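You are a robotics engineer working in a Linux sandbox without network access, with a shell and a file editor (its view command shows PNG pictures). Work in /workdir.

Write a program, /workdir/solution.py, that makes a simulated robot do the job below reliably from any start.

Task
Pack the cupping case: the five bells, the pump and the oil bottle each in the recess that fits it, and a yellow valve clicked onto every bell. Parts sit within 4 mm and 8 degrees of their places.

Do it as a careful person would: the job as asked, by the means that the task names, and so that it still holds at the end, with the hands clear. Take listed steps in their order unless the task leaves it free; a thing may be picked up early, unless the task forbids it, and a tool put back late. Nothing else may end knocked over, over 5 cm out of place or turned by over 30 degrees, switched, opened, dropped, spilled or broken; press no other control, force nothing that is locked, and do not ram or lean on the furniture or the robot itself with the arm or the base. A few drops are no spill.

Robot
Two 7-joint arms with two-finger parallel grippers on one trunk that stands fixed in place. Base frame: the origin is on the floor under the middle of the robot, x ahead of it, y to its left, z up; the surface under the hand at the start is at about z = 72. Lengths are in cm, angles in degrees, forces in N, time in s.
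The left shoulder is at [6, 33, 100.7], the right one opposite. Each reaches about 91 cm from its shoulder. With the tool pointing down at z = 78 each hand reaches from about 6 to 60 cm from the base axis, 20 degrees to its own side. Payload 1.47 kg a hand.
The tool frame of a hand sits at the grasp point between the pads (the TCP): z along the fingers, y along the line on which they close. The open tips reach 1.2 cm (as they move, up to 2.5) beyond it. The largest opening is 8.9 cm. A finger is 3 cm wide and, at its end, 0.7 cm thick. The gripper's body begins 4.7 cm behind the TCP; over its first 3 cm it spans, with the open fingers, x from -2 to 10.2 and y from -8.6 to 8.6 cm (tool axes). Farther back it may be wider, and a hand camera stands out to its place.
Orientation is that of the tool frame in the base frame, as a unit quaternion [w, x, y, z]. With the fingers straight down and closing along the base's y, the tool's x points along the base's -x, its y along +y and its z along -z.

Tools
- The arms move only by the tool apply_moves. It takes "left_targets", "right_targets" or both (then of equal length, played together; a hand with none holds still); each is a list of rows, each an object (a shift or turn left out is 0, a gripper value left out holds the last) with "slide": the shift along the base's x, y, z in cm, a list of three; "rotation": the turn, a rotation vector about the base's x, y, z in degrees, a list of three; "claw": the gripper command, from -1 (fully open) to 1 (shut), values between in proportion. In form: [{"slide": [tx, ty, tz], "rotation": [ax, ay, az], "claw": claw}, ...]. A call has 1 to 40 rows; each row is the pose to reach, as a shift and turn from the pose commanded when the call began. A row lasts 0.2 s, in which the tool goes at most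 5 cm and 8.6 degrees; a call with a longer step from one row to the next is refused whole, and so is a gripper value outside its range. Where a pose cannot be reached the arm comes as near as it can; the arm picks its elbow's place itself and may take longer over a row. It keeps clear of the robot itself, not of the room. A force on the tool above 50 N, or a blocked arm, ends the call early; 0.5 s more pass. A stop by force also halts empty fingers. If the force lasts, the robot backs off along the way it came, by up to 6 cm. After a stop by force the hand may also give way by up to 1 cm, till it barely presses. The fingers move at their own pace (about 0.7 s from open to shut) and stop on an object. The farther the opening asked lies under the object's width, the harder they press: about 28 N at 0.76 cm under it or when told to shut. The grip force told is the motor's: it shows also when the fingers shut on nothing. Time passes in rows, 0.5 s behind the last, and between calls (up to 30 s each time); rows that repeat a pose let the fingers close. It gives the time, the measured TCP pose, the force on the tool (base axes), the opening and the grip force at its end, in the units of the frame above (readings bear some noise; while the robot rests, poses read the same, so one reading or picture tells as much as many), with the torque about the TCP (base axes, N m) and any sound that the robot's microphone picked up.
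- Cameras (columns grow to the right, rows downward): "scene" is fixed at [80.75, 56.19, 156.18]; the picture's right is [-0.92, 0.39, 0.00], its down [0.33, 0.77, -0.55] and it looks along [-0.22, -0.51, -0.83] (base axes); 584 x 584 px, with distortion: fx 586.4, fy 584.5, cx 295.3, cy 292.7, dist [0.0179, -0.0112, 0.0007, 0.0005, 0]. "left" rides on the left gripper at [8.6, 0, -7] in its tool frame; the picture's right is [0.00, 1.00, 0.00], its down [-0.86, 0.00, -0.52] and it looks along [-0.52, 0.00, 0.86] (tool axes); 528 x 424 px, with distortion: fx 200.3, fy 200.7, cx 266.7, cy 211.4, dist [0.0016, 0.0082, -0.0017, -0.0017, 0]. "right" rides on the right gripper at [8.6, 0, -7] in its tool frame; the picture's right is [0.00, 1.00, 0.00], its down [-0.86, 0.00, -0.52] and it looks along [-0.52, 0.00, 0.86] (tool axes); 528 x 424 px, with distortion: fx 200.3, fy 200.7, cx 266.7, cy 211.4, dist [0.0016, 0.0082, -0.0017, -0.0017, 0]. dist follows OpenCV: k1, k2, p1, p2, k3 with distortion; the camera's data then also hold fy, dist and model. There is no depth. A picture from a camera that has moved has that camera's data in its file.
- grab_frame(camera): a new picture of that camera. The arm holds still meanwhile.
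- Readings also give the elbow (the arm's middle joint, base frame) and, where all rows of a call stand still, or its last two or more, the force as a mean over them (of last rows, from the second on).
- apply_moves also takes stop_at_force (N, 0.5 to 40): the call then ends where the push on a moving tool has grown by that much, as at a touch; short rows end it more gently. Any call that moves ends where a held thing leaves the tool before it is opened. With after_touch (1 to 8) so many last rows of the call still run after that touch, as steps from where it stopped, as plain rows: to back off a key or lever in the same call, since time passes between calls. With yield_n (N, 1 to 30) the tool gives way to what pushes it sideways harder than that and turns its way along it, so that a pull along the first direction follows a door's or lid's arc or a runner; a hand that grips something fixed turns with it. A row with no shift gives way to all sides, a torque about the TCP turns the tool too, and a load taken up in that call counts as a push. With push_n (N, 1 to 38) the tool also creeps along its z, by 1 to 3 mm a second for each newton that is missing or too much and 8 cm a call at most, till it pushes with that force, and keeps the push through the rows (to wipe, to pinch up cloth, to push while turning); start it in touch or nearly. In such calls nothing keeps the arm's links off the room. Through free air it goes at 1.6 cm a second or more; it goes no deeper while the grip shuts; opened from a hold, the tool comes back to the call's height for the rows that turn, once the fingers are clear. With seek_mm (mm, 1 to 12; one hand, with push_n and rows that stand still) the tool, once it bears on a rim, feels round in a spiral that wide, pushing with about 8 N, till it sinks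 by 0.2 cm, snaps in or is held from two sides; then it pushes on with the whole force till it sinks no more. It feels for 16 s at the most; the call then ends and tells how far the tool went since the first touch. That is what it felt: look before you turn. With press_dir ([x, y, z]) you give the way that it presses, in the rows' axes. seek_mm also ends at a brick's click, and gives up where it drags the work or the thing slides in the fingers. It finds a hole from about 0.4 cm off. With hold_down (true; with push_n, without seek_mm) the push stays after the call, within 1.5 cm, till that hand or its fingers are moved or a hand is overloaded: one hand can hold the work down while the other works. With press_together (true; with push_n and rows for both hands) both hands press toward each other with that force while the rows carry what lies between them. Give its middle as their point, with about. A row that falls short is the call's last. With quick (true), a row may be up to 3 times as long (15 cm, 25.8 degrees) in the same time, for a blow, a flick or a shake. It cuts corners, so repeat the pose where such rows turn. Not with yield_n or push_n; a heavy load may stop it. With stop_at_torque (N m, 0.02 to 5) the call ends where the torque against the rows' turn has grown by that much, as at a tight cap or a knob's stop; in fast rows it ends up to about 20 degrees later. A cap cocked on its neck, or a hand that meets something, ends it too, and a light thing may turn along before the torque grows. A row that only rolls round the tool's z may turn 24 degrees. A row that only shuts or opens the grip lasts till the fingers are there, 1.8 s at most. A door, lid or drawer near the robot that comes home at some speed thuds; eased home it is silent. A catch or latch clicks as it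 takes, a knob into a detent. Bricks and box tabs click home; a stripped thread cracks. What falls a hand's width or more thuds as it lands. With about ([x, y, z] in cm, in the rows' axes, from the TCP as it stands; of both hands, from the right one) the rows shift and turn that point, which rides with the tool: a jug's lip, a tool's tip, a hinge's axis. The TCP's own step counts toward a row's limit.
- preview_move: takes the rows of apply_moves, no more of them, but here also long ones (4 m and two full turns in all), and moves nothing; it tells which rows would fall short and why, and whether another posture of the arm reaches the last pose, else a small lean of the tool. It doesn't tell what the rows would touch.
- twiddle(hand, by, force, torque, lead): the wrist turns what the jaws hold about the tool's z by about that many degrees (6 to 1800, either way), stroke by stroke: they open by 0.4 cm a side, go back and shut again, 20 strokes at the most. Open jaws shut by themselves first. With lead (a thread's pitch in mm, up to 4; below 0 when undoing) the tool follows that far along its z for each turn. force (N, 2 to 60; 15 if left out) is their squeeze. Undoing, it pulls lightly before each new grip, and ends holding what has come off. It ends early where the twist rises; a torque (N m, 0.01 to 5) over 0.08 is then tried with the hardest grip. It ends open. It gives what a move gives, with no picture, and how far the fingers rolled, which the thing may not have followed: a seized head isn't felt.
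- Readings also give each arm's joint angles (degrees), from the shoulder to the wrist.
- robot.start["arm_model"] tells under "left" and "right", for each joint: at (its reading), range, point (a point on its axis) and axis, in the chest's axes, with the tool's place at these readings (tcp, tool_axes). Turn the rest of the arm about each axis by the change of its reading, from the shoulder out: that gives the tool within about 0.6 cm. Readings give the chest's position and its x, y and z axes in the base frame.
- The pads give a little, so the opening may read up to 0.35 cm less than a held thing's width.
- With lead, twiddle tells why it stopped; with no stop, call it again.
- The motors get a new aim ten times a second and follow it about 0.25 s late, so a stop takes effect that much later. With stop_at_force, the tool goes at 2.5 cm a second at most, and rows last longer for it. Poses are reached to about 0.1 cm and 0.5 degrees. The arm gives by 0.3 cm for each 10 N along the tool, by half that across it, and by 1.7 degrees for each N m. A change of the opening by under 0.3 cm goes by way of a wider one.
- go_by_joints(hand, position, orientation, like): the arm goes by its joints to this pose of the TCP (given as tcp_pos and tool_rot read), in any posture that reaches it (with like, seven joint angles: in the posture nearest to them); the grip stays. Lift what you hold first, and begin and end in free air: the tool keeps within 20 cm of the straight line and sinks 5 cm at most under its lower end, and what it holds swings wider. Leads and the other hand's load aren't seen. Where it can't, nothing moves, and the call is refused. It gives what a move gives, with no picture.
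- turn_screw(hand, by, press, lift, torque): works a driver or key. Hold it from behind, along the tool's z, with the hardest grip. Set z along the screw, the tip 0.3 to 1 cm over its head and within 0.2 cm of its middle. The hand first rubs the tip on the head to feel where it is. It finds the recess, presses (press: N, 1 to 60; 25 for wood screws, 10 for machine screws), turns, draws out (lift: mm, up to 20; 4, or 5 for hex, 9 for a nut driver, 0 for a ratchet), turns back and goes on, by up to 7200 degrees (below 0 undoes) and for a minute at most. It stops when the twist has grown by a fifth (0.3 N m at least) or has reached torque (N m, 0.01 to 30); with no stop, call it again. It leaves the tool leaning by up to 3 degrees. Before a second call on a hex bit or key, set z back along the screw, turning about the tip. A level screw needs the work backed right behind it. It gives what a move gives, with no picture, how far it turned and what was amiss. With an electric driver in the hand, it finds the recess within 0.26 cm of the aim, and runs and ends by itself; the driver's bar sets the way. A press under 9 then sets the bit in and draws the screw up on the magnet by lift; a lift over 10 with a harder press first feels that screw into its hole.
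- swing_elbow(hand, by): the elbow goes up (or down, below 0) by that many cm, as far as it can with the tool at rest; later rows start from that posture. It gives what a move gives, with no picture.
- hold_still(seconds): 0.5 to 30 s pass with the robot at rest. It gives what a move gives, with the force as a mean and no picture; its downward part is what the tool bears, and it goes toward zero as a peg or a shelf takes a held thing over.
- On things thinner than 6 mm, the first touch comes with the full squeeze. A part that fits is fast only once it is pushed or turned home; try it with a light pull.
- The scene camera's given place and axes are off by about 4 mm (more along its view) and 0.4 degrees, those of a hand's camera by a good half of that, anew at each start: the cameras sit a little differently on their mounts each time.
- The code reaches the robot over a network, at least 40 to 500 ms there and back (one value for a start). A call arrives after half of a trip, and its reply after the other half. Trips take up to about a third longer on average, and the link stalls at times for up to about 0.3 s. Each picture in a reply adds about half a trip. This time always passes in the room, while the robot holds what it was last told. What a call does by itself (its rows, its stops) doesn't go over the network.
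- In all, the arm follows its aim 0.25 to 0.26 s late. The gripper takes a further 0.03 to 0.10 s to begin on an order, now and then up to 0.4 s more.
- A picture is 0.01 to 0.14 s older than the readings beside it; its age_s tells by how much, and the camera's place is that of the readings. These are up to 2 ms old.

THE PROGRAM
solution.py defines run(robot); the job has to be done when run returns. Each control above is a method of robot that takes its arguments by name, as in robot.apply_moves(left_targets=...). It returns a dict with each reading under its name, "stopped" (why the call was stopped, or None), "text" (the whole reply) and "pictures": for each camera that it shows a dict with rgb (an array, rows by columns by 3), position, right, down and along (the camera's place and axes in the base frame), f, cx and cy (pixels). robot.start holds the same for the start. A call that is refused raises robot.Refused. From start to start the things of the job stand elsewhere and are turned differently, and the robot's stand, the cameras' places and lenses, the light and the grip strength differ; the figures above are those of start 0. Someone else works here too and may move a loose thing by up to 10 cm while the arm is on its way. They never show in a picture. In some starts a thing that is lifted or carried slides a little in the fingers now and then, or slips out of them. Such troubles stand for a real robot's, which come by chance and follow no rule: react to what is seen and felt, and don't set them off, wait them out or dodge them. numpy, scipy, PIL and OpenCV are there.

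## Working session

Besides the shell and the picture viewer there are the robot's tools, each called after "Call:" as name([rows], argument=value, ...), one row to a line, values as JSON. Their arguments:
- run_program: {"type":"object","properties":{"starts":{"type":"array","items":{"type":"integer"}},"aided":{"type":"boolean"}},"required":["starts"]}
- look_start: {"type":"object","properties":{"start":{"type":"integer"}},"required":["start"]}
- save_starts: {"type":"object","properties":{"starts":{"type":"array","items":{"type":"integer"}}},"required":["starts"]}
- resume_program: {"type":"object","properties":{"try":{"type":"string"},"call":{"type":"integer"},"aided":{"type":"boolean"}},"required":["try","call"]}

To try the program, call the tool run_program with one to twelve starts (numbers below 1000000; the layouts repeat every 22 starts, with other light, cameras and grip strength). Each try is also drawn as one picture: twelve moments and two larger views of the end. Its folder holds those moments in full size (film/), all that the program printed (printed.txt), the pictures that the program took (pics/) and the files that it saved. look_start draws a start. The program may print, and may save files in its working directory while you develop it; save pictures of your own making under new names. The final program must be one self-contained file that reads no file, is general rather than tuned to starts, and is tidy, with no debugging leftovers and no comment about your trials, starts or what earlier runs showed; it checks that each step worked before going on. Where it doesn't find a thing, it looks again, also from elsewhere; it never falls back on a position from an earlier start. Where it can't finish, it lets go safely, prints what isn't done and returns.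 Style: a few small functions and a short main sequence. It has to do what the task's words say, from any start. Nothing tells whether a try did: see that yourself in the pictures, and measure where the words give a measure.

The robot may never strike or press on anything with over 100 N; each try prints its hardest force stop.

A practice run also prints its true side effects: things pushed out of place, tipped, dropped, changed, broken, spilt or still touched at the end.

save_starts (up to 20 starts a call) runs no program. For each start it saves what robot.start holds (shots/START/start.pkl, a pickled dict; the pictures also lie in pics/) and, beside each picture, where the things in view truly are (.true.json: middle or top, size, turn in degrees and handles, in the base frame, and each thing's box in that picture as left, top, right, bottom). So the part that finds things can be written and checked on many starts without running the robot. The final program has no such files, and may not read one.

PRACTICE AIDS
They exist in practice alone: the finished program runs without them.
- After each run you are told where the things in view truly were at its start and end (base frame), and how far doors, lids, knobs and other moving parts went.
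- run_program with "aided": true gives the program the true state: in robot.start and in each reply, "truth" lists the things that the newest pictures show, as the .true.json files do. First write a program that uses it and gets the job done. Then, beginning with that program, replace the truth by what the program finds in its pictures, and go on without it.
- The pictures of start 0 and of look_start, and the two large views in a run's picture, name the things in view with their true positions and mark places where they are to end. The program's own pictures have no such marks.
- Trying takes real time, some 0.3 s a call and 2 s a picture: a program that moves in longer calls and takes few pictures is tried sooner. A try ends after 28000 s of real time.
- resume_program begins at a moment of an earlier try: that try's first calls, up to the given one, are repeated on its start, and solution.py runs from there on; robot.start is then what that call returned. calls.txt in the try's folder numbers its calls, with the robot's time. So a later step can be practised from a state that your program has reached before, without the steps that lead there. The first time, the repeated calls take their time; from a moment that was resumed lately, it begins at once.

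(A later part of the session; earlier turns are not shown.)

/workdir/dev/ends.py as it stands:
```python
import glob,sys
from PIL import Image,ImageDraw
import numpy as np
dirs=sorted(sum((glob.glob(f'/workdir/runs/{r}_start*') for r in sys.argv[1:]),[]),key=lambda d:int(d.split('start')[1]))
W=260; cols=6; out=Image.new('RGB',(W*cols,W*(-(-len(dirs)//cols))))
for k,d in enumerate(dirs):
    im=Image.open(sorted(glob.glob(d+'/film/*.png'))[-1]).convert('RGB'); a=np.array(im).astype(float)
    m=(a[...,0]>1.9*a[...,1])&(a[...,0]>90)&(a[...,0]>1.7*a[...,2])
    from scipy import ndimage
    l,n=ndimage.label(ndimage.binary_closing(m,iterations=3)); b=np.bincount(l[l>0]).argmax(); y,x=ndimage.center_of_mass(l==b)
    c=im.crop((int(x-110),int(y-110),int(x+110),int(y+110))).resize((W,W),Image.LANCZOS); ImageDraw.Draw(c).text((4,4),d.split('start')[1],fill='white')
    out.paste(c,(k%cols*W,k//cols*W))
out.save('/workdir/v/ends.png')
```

```bash
cd /workdir; cmp solution.py dev/main_v31.py && echo same; wc -l solution.py; cd dev; python ends.py 031; ls /workdir/v/ends.png
```

```text
same
1230 solution.py
/workdir/v/ends.png
```

View /workdir/v/ends.png

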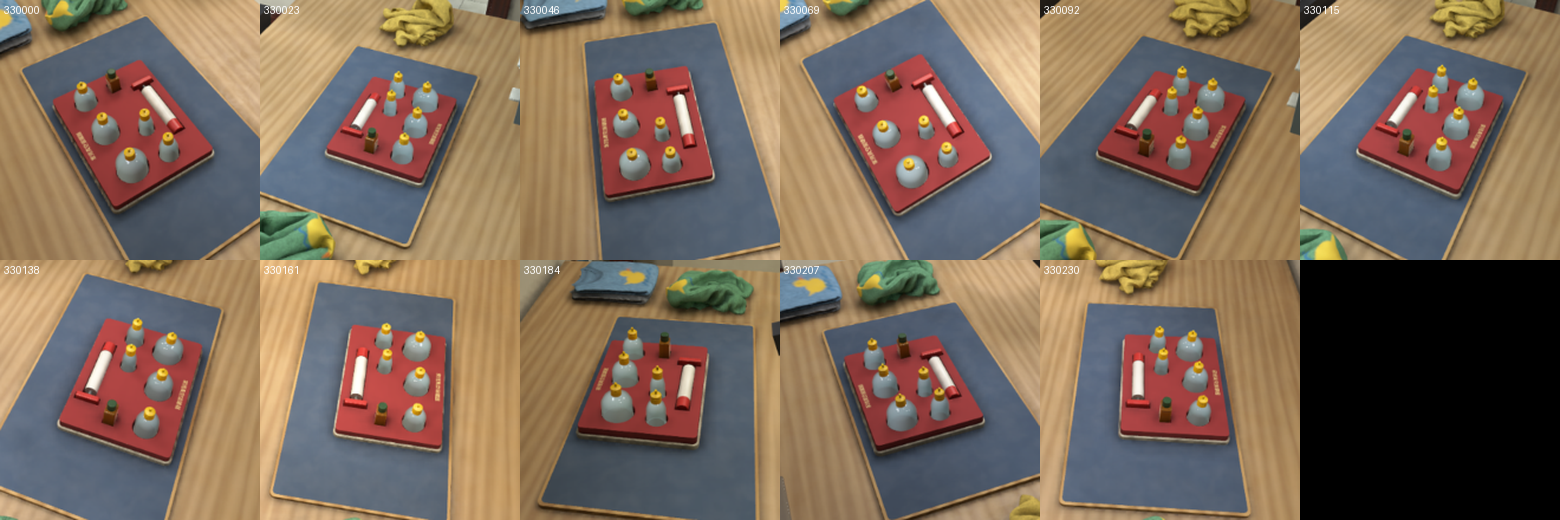

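```bash
cd /workdir; sed -n 1,330p solution.py
```

```text
"""Packs the cupping case.

The hand cameras survey the table, and a model of each part is fitted to its outline in the pictures. Each part is then
carried to its place, by way of a free spot if it has to be stood up or handed over. A last survey checks the result.
A pose is a 4 x 4 matrix in the base frame; lengths are in cm and angles in degrees.
"""
from collections import Counter, namedtuple
from contextlib import suppress
from copy import copy
from functools import cache

import cv2
import numpy as np
from scipy import ndimage
from scipy.spatial.transform import Rotation

X, Y, UP = np.eye(3)
DOWNWARD = np.diag([1.0, -1.0, -1.0])
TABLE, BOARD_TOP, CASE_TOP, RECESS_FLOOR = 72.0, 72.9, 75.45, 74.1
SHOULDERS = {"left": np.array([6, 33, 100.7]), "right": np.array([6, -33, 100.7])}
PARKED_JOINTS = [0, -30, 0, 145, 0, 45, 0]
CABINET_FRONT, CABINET_BOTTOM = 21.5, 97.5
OPEN, FINGER_ROOM, PALM_ROW = 8.88, 1.1, 366
SHUT = -FINGER_ROOM
MARGINS, MARGIN_COSTS = (0.25, 0.5, 1.25), (1.2, 0.5)
TALLEST, TALLEST_PART, HOVER = 82.5, 79.5, 6
ROUNDS = 14
SNUGLY, ROUGHLY = (0.3, 0.27, 5.2), (0.5, 0.8, 25)
SEARCH = 0.2 * np.array([(x, y, 0) for x, y in ((0, 0), (0, 1), (0, -1), (1, 0), (-1, 0), (1, 1), (-1, -1), (1, -1), (-1, 1), (0, 2), (0, -2), (2, 0), (-2, 0))])
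RANDOM = np.random.default_rng(0)

# The case seen from its middle. Round recesses: bell width: (x, y, radius). Others: (x, y, half length, half width).
ROUND_RECESSES = {5.8: (4.15, 8.93, 3.0), 5.1: (4.73, -0.5, 2.65), 4.4: (4.75, -9.45, 2.3), 3.7: (-3.0, 9.92, 1.95), 3.0: (-2.21, 2.97, 1.6)}
BOTTLE_RECESS, BARREL_SLOT, HANDLE_SLOT = (-1.81, -10.02, 1.16, 1.45), (-7.2, 0.25, 1.36, 6.9), (-7.2, -7.41, 2.45, 0.76)
CASE_FACE = (0, 0, 10.5, 14)

# Survey poses of the left hand, mirrored for the right: x and y from the case's middle, z, twist, tilt.
SURVEY = [(-22, 26, 93, 0, 25), (3, 26, 91, 0, 35), (6, 4, 90, 0, 35), (-6, 0, 88, 60, 15), (-6, 0, 88, -60, 15), (-24, 2, 92, 0, 25)]

UNSEEN, WOOD, BLUE, RED, GLASS, WHITE, YELLOW, AMBER, GREEN, OTHER = (1 << k for k in range(10))
GROUND = WOOD | BLUE | RED
VALVE_HUE = np.array([0.79, 0.61, 0.08])


class Trouble(Exception):
    """A step did not work out; the table has to be looked over again."""


# Geometry

def turn(axis, degrees):
    return Rotation.from_rotvec(np.multiply.outer(degrees, axis), degrees=True).as_matrix()


def turn_vector(axes):
    return Rotation.from_matrix(axes).as_rotvec(degrees=True)


def pose(place=(0, 0, 0), axes=np.eye(3)):
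    matrix = np.zeros(np.broadcast_shapes(np.shape(place)[:-1], np.shape(axes)[:-2]) + (4, 4))
    matrix[..., :3, :3], matrix[..., :3, 3], matrix[..., 3, 3] = axes, place, 1
    return matrix


def carry(at, points):
    return points @ np.swapaxes(at[..., :3, :3], -1, -2) + at[..., None, :3, 3]


def nudged(at, step):
    return pose(at[:3, 3] + step[:3], turn(step[3:], 1) @ at[:3, :3])


def raised(at, height):
    return pose(UP * height) @ at


def distance(one, other):
    return np.linalg.norm(one[..., :3, 3] - other[..., :3, 3], axis=-1)


def lean(at):
    return np.degrees(np.arccos(at[..., 2, 2].clip(-1, 1)))


def unit(vectors):
    return vectors / np.maximum(np.linalg.norm(vectors, axis=-1, keepdims=True), 1e-9)


def grid(*axes):
    return np.stack(np.meshgrid(*axes, indexing="ij"), -1)


def pointing(heading, tilt):
    """Tool axes with the camera toward heading and the fingers tilted that way from straight down."""
    return turn(UP, heading) @ turn(Y, -tilt) @ DOWNWARD


def lathe(*rings):
    circle = turn(UP, np.arange(7.5, 360, 15)) @ X
    return np.array([radius * circle + z * UP for z, radius in rings])


def block(half_x, half_y, low, high, corner=0.25):
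    return lathe((low, corner), (high, corner)) + np.sign(lathe((0, 1))) * [half_x - corner, half_y - corner, 0]


# The hand's shape, in the tool frame

def tip_depth(opening):
    return np.sqrt(5.5 ** 2 - (opening / 2 - 0.9) ** 2) - 3.0


def fingers(opening, section):
    """Points of both fingers, from a section of (distance out from the pad, distance back from the tip)."""
    return np.array([[(x, side * (opening / 2 + out), tip_depth(opening) - back) for out, back in section for x in np.linspace(-1.5, 1.5, 4)] for side in (-1, 1)])


PAD = [(0, 0), (0.7, 0), (1.3, 0.8), (1.4, 2), (1.5, 3.1), (1.5, 4.2), (0, 1), (0, 2), (0, 3.1), (0, 4.2)]
KNUCKLE = [(0, 4.2), (1.5, 4.2), (2.4, 4.8), (3.2, 5.3), (4.0, 5.8), (4.8, 6.3), (4.2, 7.8), (0, 7.8)]
HOUSING = np.concatenate([
    [(x, y, z) for z, xs in ((-4.2, (-2.2, 0, 2.2)), (-6, (-3.2, 3.2)), (-8, (-3.6, 3.6)), (-11, (-4.2, 4.2)), (-14, (-4.5, 4.5))) for x in xs for y in np.linspace(-5.4, 5.4, 8)],
    [(x, y, z) for x, z in ((-4.8, -7.5), (-6.3, -7.5), (-6.3, -9.5), (-6.3, -12), (7, -6.8), (8.6, -5.8), (10.3, -5.7), (11.3, -7), (12, -8.6)) for y in np.linspace(-2.5, 2.5, 5)],
    lathe((-21, 8))[0] - 3.5 * X,
])


@cache
def hand_points(width):
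    """The hand around a part of this width, from the approach till the fingers are shut on it."""
    return np.concatenate([*fingers(min(width + FINGER_ROOM, OPEN), PAD + KNUCKLE[2:]), *fingers(width, [(0.5, 0)]), HOUSING])


# The parts

def tipped(*angles, rolls=(0,), step=20):
    return [heading @ turn(Y, angle) @ turn(UP, roll) for angle in angles for roll in rolls for heading in turn(UP, np.arange(0, 360, step))]


class Kind:
    """A kind of part, about its middle and with z along its axis.

    pieces: convex rings of points with their colours; sure: the share of its outline that has to be seen;
    rests: the ways it can lie; stops: the ways to set it down for a new grasp; spin: the turn about z that leaves it the same;
    closings: (axis along which the fingers can close, width there, step of the approach angle); band: the stretch of z to hold it by.
    """

    def __init__(self, name, pieces, sure, rests, stops, spin, closings, band):
        self.kind, self.name, self.pieces, self.sure = self, name, pieces, sure
        self.rests, self.stops, self.width = np.array(rests), stops, closings[0][1]
        self.points = np.concatenate([rings.reshape(-1, 3) for _, rings in pieces])
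        self.spins = pose(axes=turn(UP, np.arange(0, 360, spin)))
        options = [self.grasps_about(axis, width, angle, band) for axis, width, step in closings for angle in range(0, 360, step)]
        self.grasps, self.grasp_costs, self.grasp_widths = map(np.array, zip(*options))

    def shaped(self, pieces):
        """The same kind of part with another look."""
        shape = copy(self)
        shape.pieces = pieces
        return shape

    def least_score(self, daring):
        return self.sure * 0.92 ** daring

    def grasps_about(self, axis, width, angle, band):
        """Tool poses of one orientation, each with a cost for how little of the part the pads would hold."""
        across = np.cross(axis, UP) if abs(axis[2]) < 0.5 else X
        axes = np.c_[across, axis, np.cross(across, axis)] @ turn(Y, angle)
        line = np.linspace(*band, 15)[:, None] * UP
        middle = line.mean(0) if abs(axis[2]) < 0.5 else np.zeros(3)
        offsets = grid(np.linspace(-1.2, 1.2, 7), [0], tip_depth(width) - np.arange(0, 2.8, 0.22)).reshape(-1, 3)
        tools = pose(middle - offsets @ axes.T, axes)
        x, _, z = np.moveaxis(carry(np.linalg.inv(tools), line), -1, 0)
        held = (np.minimum(1.5 - abs(x), 2 - abs(tip_depth(width) - 2 - z)) / 0.7).clip(0, 1).mean(1) * (np.ptp(band) if abs(axis[2]) < 0.5 else 0.5)
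        clear = carry(np.linalg.inv(tools), self.points)[..., 2].min(1) > -4
        return tools, np.where((held > 0.25) & clear, 1.2 / np.maximum(held, 0.25), np.inf), width


def bell(width):
    """A wide bell rolls onto its neck when laid on its side, so it is set down leaning instead and rights itself."""
    wall = width / 2 - 0.1
    dome = [(z, 0.5 + (wall - 0.5) * share) for z, share in ((-2.75, 1), (0.3, 1), (0.75, 0.93), (1.42, 0.75), (1.93, 0.42), (2.2, 0))]
    pieces = [(GLASS | WHITE, lathe(*dome)), (GLASS | WHITE, lathe((-3.17, width / 2), (-2.75, width / 2))), (WHITE, lathe((2.24, 0.53), (3.15, 0.5)))]
    ends, on_its_neck = [(UP, 6.4, 360), (-UP, 6.4, 360)] * (width < 3.5), 85 + 8.7 * width
    rests = [np.eye(3), *tipped(14, step=90), *tipped(91, on_its_neck)]
    stops = [np.eye(3), *(tipped(on_its_neck, on_its_neck - 108, step=45) if width > 5 else tipped(91, step=45))]
    return Kind(f"{width} cm bell", pieces, 0.6, rests, stops, 15, [(Y, width - 0.1, 5), *ends], (-2.7, 0.2))


BELLS = {width: bell(width) for width in ROUND_RECESSES}
VALVE = Kind("valve", [(YELLOW, lathe((-1.25, 0.9), (0.22, 0.91), (0.45, 0.7))), (YELLOW, lathe((0.45, 0.19), (1.2, 0.24)))], 0.31,
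             [np.eye(3), *tipped(90, 126, step=30)], [np.eye(3), *tipped(90, 25, step=45)], 15, [(Y, 1.9, 5), (UP, 2.5, 360), (-UP, 2.5, 360)], (-1.25, 0.25))
BOTTLE = Kind("oil bottle", [(AMBER | WHITE | OTHER, block(1.3, 1.0, -3.2, 1.7)), (GREEN, lathe((1.85, 0.79), (3.25, 0.79)))], 0.42,
              [*tipped(0, step=30)[:6], *tipped(90, rolls=(0, 90), step=15)], [*tipped(0, step=45)[:4], *tipped(90, rolls=(0, 90), step=45)], 180, [(Y, 2.1, 5), (X, 2.7, 5), (UP, 6.5, 15), (-UP, 6.5, 15)], (-2.8, 1.6))
PUMP = Kind("pump", [(WHITE, lathe((-4.97, 1.26), (5.0, 1.26))), (RED, lathe((-7.5, 1.15), (-4.97, 1.22))), (RED, block(2.27, 1.1, 6.33, 7.45))], 0.45,
            tipped(90, rolls=(90,), step=8), tipped(90, rolls=(90,), step=45), 180, [(turn(UP, roll) @ X, 2.5, 10) for roll in (0, -9, 9, -18, 18)], (-2.5, 2.5))

SEATS = {BELLS[width]: pose([x, y, RECESS_FLOOR + 3.2 - CASE_TOP]) for width, (x, y, _) in ROUND_RECESSES.items()}
SEATS[PUMP] = pose([BARREL_SLOT[0], -0.5, RECESS_FLOOR + 1.25 - CASE_TOP], turn(X, 90))
SEATS[BOTTLE] = pose([*BOTTLE_RECESS[:2], RECESS_FLOOR + 3.25 - CASE_TOP], turn(UP, 90))
VALVE_SEAT = pose(3.4 * UP)
CAP = [(colours, carry(VALVE_SEAT, rings)) for colours, rings in VALVE.pieces]
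SHAPES = {kind: [kind] for kind in (VALVE, BOTTLE, PUMP)} | {kind: [kind, kind.shaped(kind.pieces[:2] + CAP)] for kind in BELLS.values()}
SHADED_VALVE = VALVE.shaped([(YELLOW | AMBER, rings) for _, rings in VALVE.pieces])
DROPS = {PUMP: 0.7}  # The fingers cannot enter its slot, so it falls the last bit.

# Where to look for parts: kinds, a colour, its place on their axis, and the size, spacing and number of its patches.
CLUES = [(BELLS.values(), GLASS, -0.5, 0.8, 4, 8), ([VALVE], YELLOW, -0.4, 0.4, 1.8, 12), ([BOTTLE], GREEN, 2.5, 0.3, 2, 3), ([BOTTLE], AMBER, -0.7, 0.6, 3, 2), ([PUMP], WHITE, -0.3, 0.7, 4, 4)]


def misfit(kind, at, goal):
    """How far a part is from its goal: across, in height and in angle."""
    offset, angles = (at - goal)[:3, 3], np.linalg.norm(turn_vector((goal @ kind.spins)[:, :3, :3] @ at[:3, :3].T), axis=1)
    return np.array([np.hypot(*offset[:2]), abs(offset[2]), lean(np.linalg.inv(goal) @ at) if len(angles) > 2 else angles.min()])


# Pictures

def colour_gains(pictures):
    """Gains that take the camera's colour cast out, judged by the wood and the board."""
    pixels = np.concatenate([picture["rgb"][:240:3, ::3].reshape(-1, 3) for picture in pictures]) + 1.0
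    red, blue = np.log(pixels[:, ::2] / pixels[:, 1:2]).T
    wood, board = pixels[(red > 0) & (red < 0.45) & (blue < -0.12) & (blue > -0.7)], pixels[(blue - red > 0.1) & (blue > 0)]
    if min(len(wood), len(board)) < 50:
        return np.ones(3)
    return np.sqrt([190, 155, 110] / np.median(wood, 0) * [96, 110, 130] / np.median(board, 0))


def label_colours(rgb):
    log = np.log(cv2.GaussianBlur(rgb, (0, 0), 0.7) + 4)
    red, blue, light = log[..., 0] - log[..., 1], log[..., 2] - log[..., 1], log.max(2)
    rules = {
        UNSEEN: light < 2.5,
        GREEN: (red < 0) & (blue < -0.07) & (red + blue < -0.17),
        RED: (red > 0.42) & (blue > -0.3),
        YELLOW: (red > 0.05) & (red < 0.42) & (blue < np.maximum(-0.85, -0.4 - 1.6 * red)),
        AMBER: red > 0.28,
        BLUE: (red < -0.03) & (blue > 0.095),
        GLASS: (red < -0.03) & (red > -0.25),
        WHITE: (abs(red) < 0.1) & (abs(blue) < 0.14),
        WOOD: (red > 0.08) & (abs(blue + 1.6 * red) < 0.22),
    }
    return np.select(list(rules.values()), list(rules), OTHER).astype(np.uint16)


def hull_of(pixels):
    return cv2.convexHull(pixels.clip(-2000, 2000).round().astype(np.int32))


class View:
    """An undistorted, colour-labelled picture of a hand camera, with the hand itself masked out."""

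    def __init__(self, picture, gains, mount, ground=None):
        self.hand, self.ground = picture["hand"], ground
        self.lens = np.array([[picture["f"], 0, picture["cx"]], [0, picture["fy"], picture["cy"]], [0, 0, 1]])
        maps = cv2.initUndistortRectifyMap(self.lens, np.array(picture["dist"]), None, self.lens, picture["rgb"].shape[1::-1], cv2.CV_32FC1)
        balanced = picture["rgb"] * np.where(picture["rgb"].min(2, keepdims=True) > 235, gains.mean(), gains)
        self.rgb = cv2.remap(balanced.astype(np.float32), *maps, cv2.INTER_CUBIC).clip(0)
        self.nominal = pose(picture["position"], np.array([picture[axis] for axis in ("right", "down", "along")]).T)
        self.mount(mount)
        hand = np.zeros(self.rgb.shape[:2], np.uint8)
        for piece in (*fingers(picture["opening"], PAD), *fingers(picture["opening"], KNUCKLE)):
            cv2.fillConvexPoly(hand, hull_of(self.project(carry(picture["tool"], piece))), 1)
        self.labels = label_colours(self.rgb)
        self.labels[(cv2.dilate(hand, np.ones((17, 17))) > 0) & (self.rgb.max(2) < 75)] = UNSEEN
        self.labels[PALM_ROW:] = self.labels[0] = self.labels[:, [0, -1]] = UNSEEN

    def mount(self, error):
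        at = self.nominal @ nudged(pose(), error)
        self.place, self.axes = at[:3, 3], at[:3, :3]

    def project(self, points):
        rays = (points - self.place) @ (self.axes @ self.lens.T)
        return rays[..., :2] / np.maximum(rays[..., 2:], 0.01)

    def pixels_per_cm(self, at):
        return self.lens[0, 0] / max(5, (at[:3, 3] - self.place) @ self.axes[:, 2])

    def label_at(self, pixels):
        rows, columns = self.labels.shape
        return self.labels[(pixels[..., 1] + 0.5).clip(0, rows - 1).astype(int), (pixels[..., 0] + 0.5).clip(0, columns - 1).astype(int)]

    def behind_case(self, points):
        entries = points + (self.place - points) * (CASE_TOP - points[:, 2:]) / (self.place[2] - points[:, 2:])
        return (points[:, 2] < CASE_TOP - 0.25) & (height_at(self.ground, entries) > CASE_TOP - 0.1)

    def shows(self, at):
        return self.label_at(self.project(at[:3, 3])) != UNSEEN and (at[:3, 3] - self.place) @ self.axes[:, 2] > 5


def labels_at(views, points):
    return np.array([view.label_at(view.project(points)) for view in views])


def share(labels, colours):
    """Of the views that see a point, the share that see it in one of these colours."""
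    return ((labels & colours) > 0).sum(0) / ((labels != UNSEEN).sum(0) + 0.3)


def nearest(views, at, count=5):
    return sorted((view for view in views if view.shows(at)), key=lambda view: np.linalg.norm(view.place - at[:3, 3]))[:count]


# Fitting outlines to edges

Edges = namedtuple("Edges", "points rates offsets found seen")


def find_edges(view, points, normals, reach, colours=None):
    """Looks up to reach px along each normal for the border of these colours, or else of the case's bright red top.

    offsets tell how far out it lies (px), rates how many px that changes for each cm the point moves along x, y and z.
    """
    def beside(mask, outward):
        return ndimage.convolve1d((mask > 0) * 1.0, ([0] * 8 + [0.2] * 5)[::-1 if outward else 1], 1, mode="nearest")

    pixels, steps, each = view.project(points), np.arange(-reach - 3, reach + 3.1, 0.5), np.arange(len(points))
    probes = (pixels[:, None] + steps[:, None] * normals[:, None]).astype(np.float32)
    labels = view.label_at(probes)
    slope = 2 * ndimage.gaussian_filter1d(cv2.remap(view.rgb, probes[..., 0], probes[..., 1], cv2.INTER_LINEAR), 1.5, 1, 1, mode="nearest")
    if colours is None:
        strength = (slope[..., 1] - slope[..., 0]) * (beside(labels & RED, False) > 0.7) * (beside(labels & (GLASS | YELLOW), True) < 0.5)
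    else:
        shading = 0.85 * (slope @ VALVE_HUE)[..., None] * VALVE_HUE * (colours == YELLOW)
        strength = np.linalg.norm(slope - shading, axis=2) * (beside(labels & colours, False) - beside(labels & colours, True))
    strength = strength.clip(0) * ~ndimage.maximum_filter1d(labels == UNSEEN, 9, 1)
    best = (strength * np.exp(-(steps / reach) ** 2))[:, 6:-6].argmax(1) + 6
    before, peak, after = (strength[each, best + k] for k in (-1, 0, 1))
    offsets = steps[best] + (0.25 * (after - before) / np.maximum(2 * peak - before - after, 1e-6)).clip(-0.5, 0.5)
    rates = np.stack([((view.project(points + 0.01 * axis) - pixels) * normals).sum(1) * 100 for axis in np.eye(3)], 1)
    seen = (labels[:, abs(steps) < 2.1] != UNSEEN).all(1) & ((colours != RED) | (labels[:, -1] & (WOOD | BLUE | WHITE) > 0))
```

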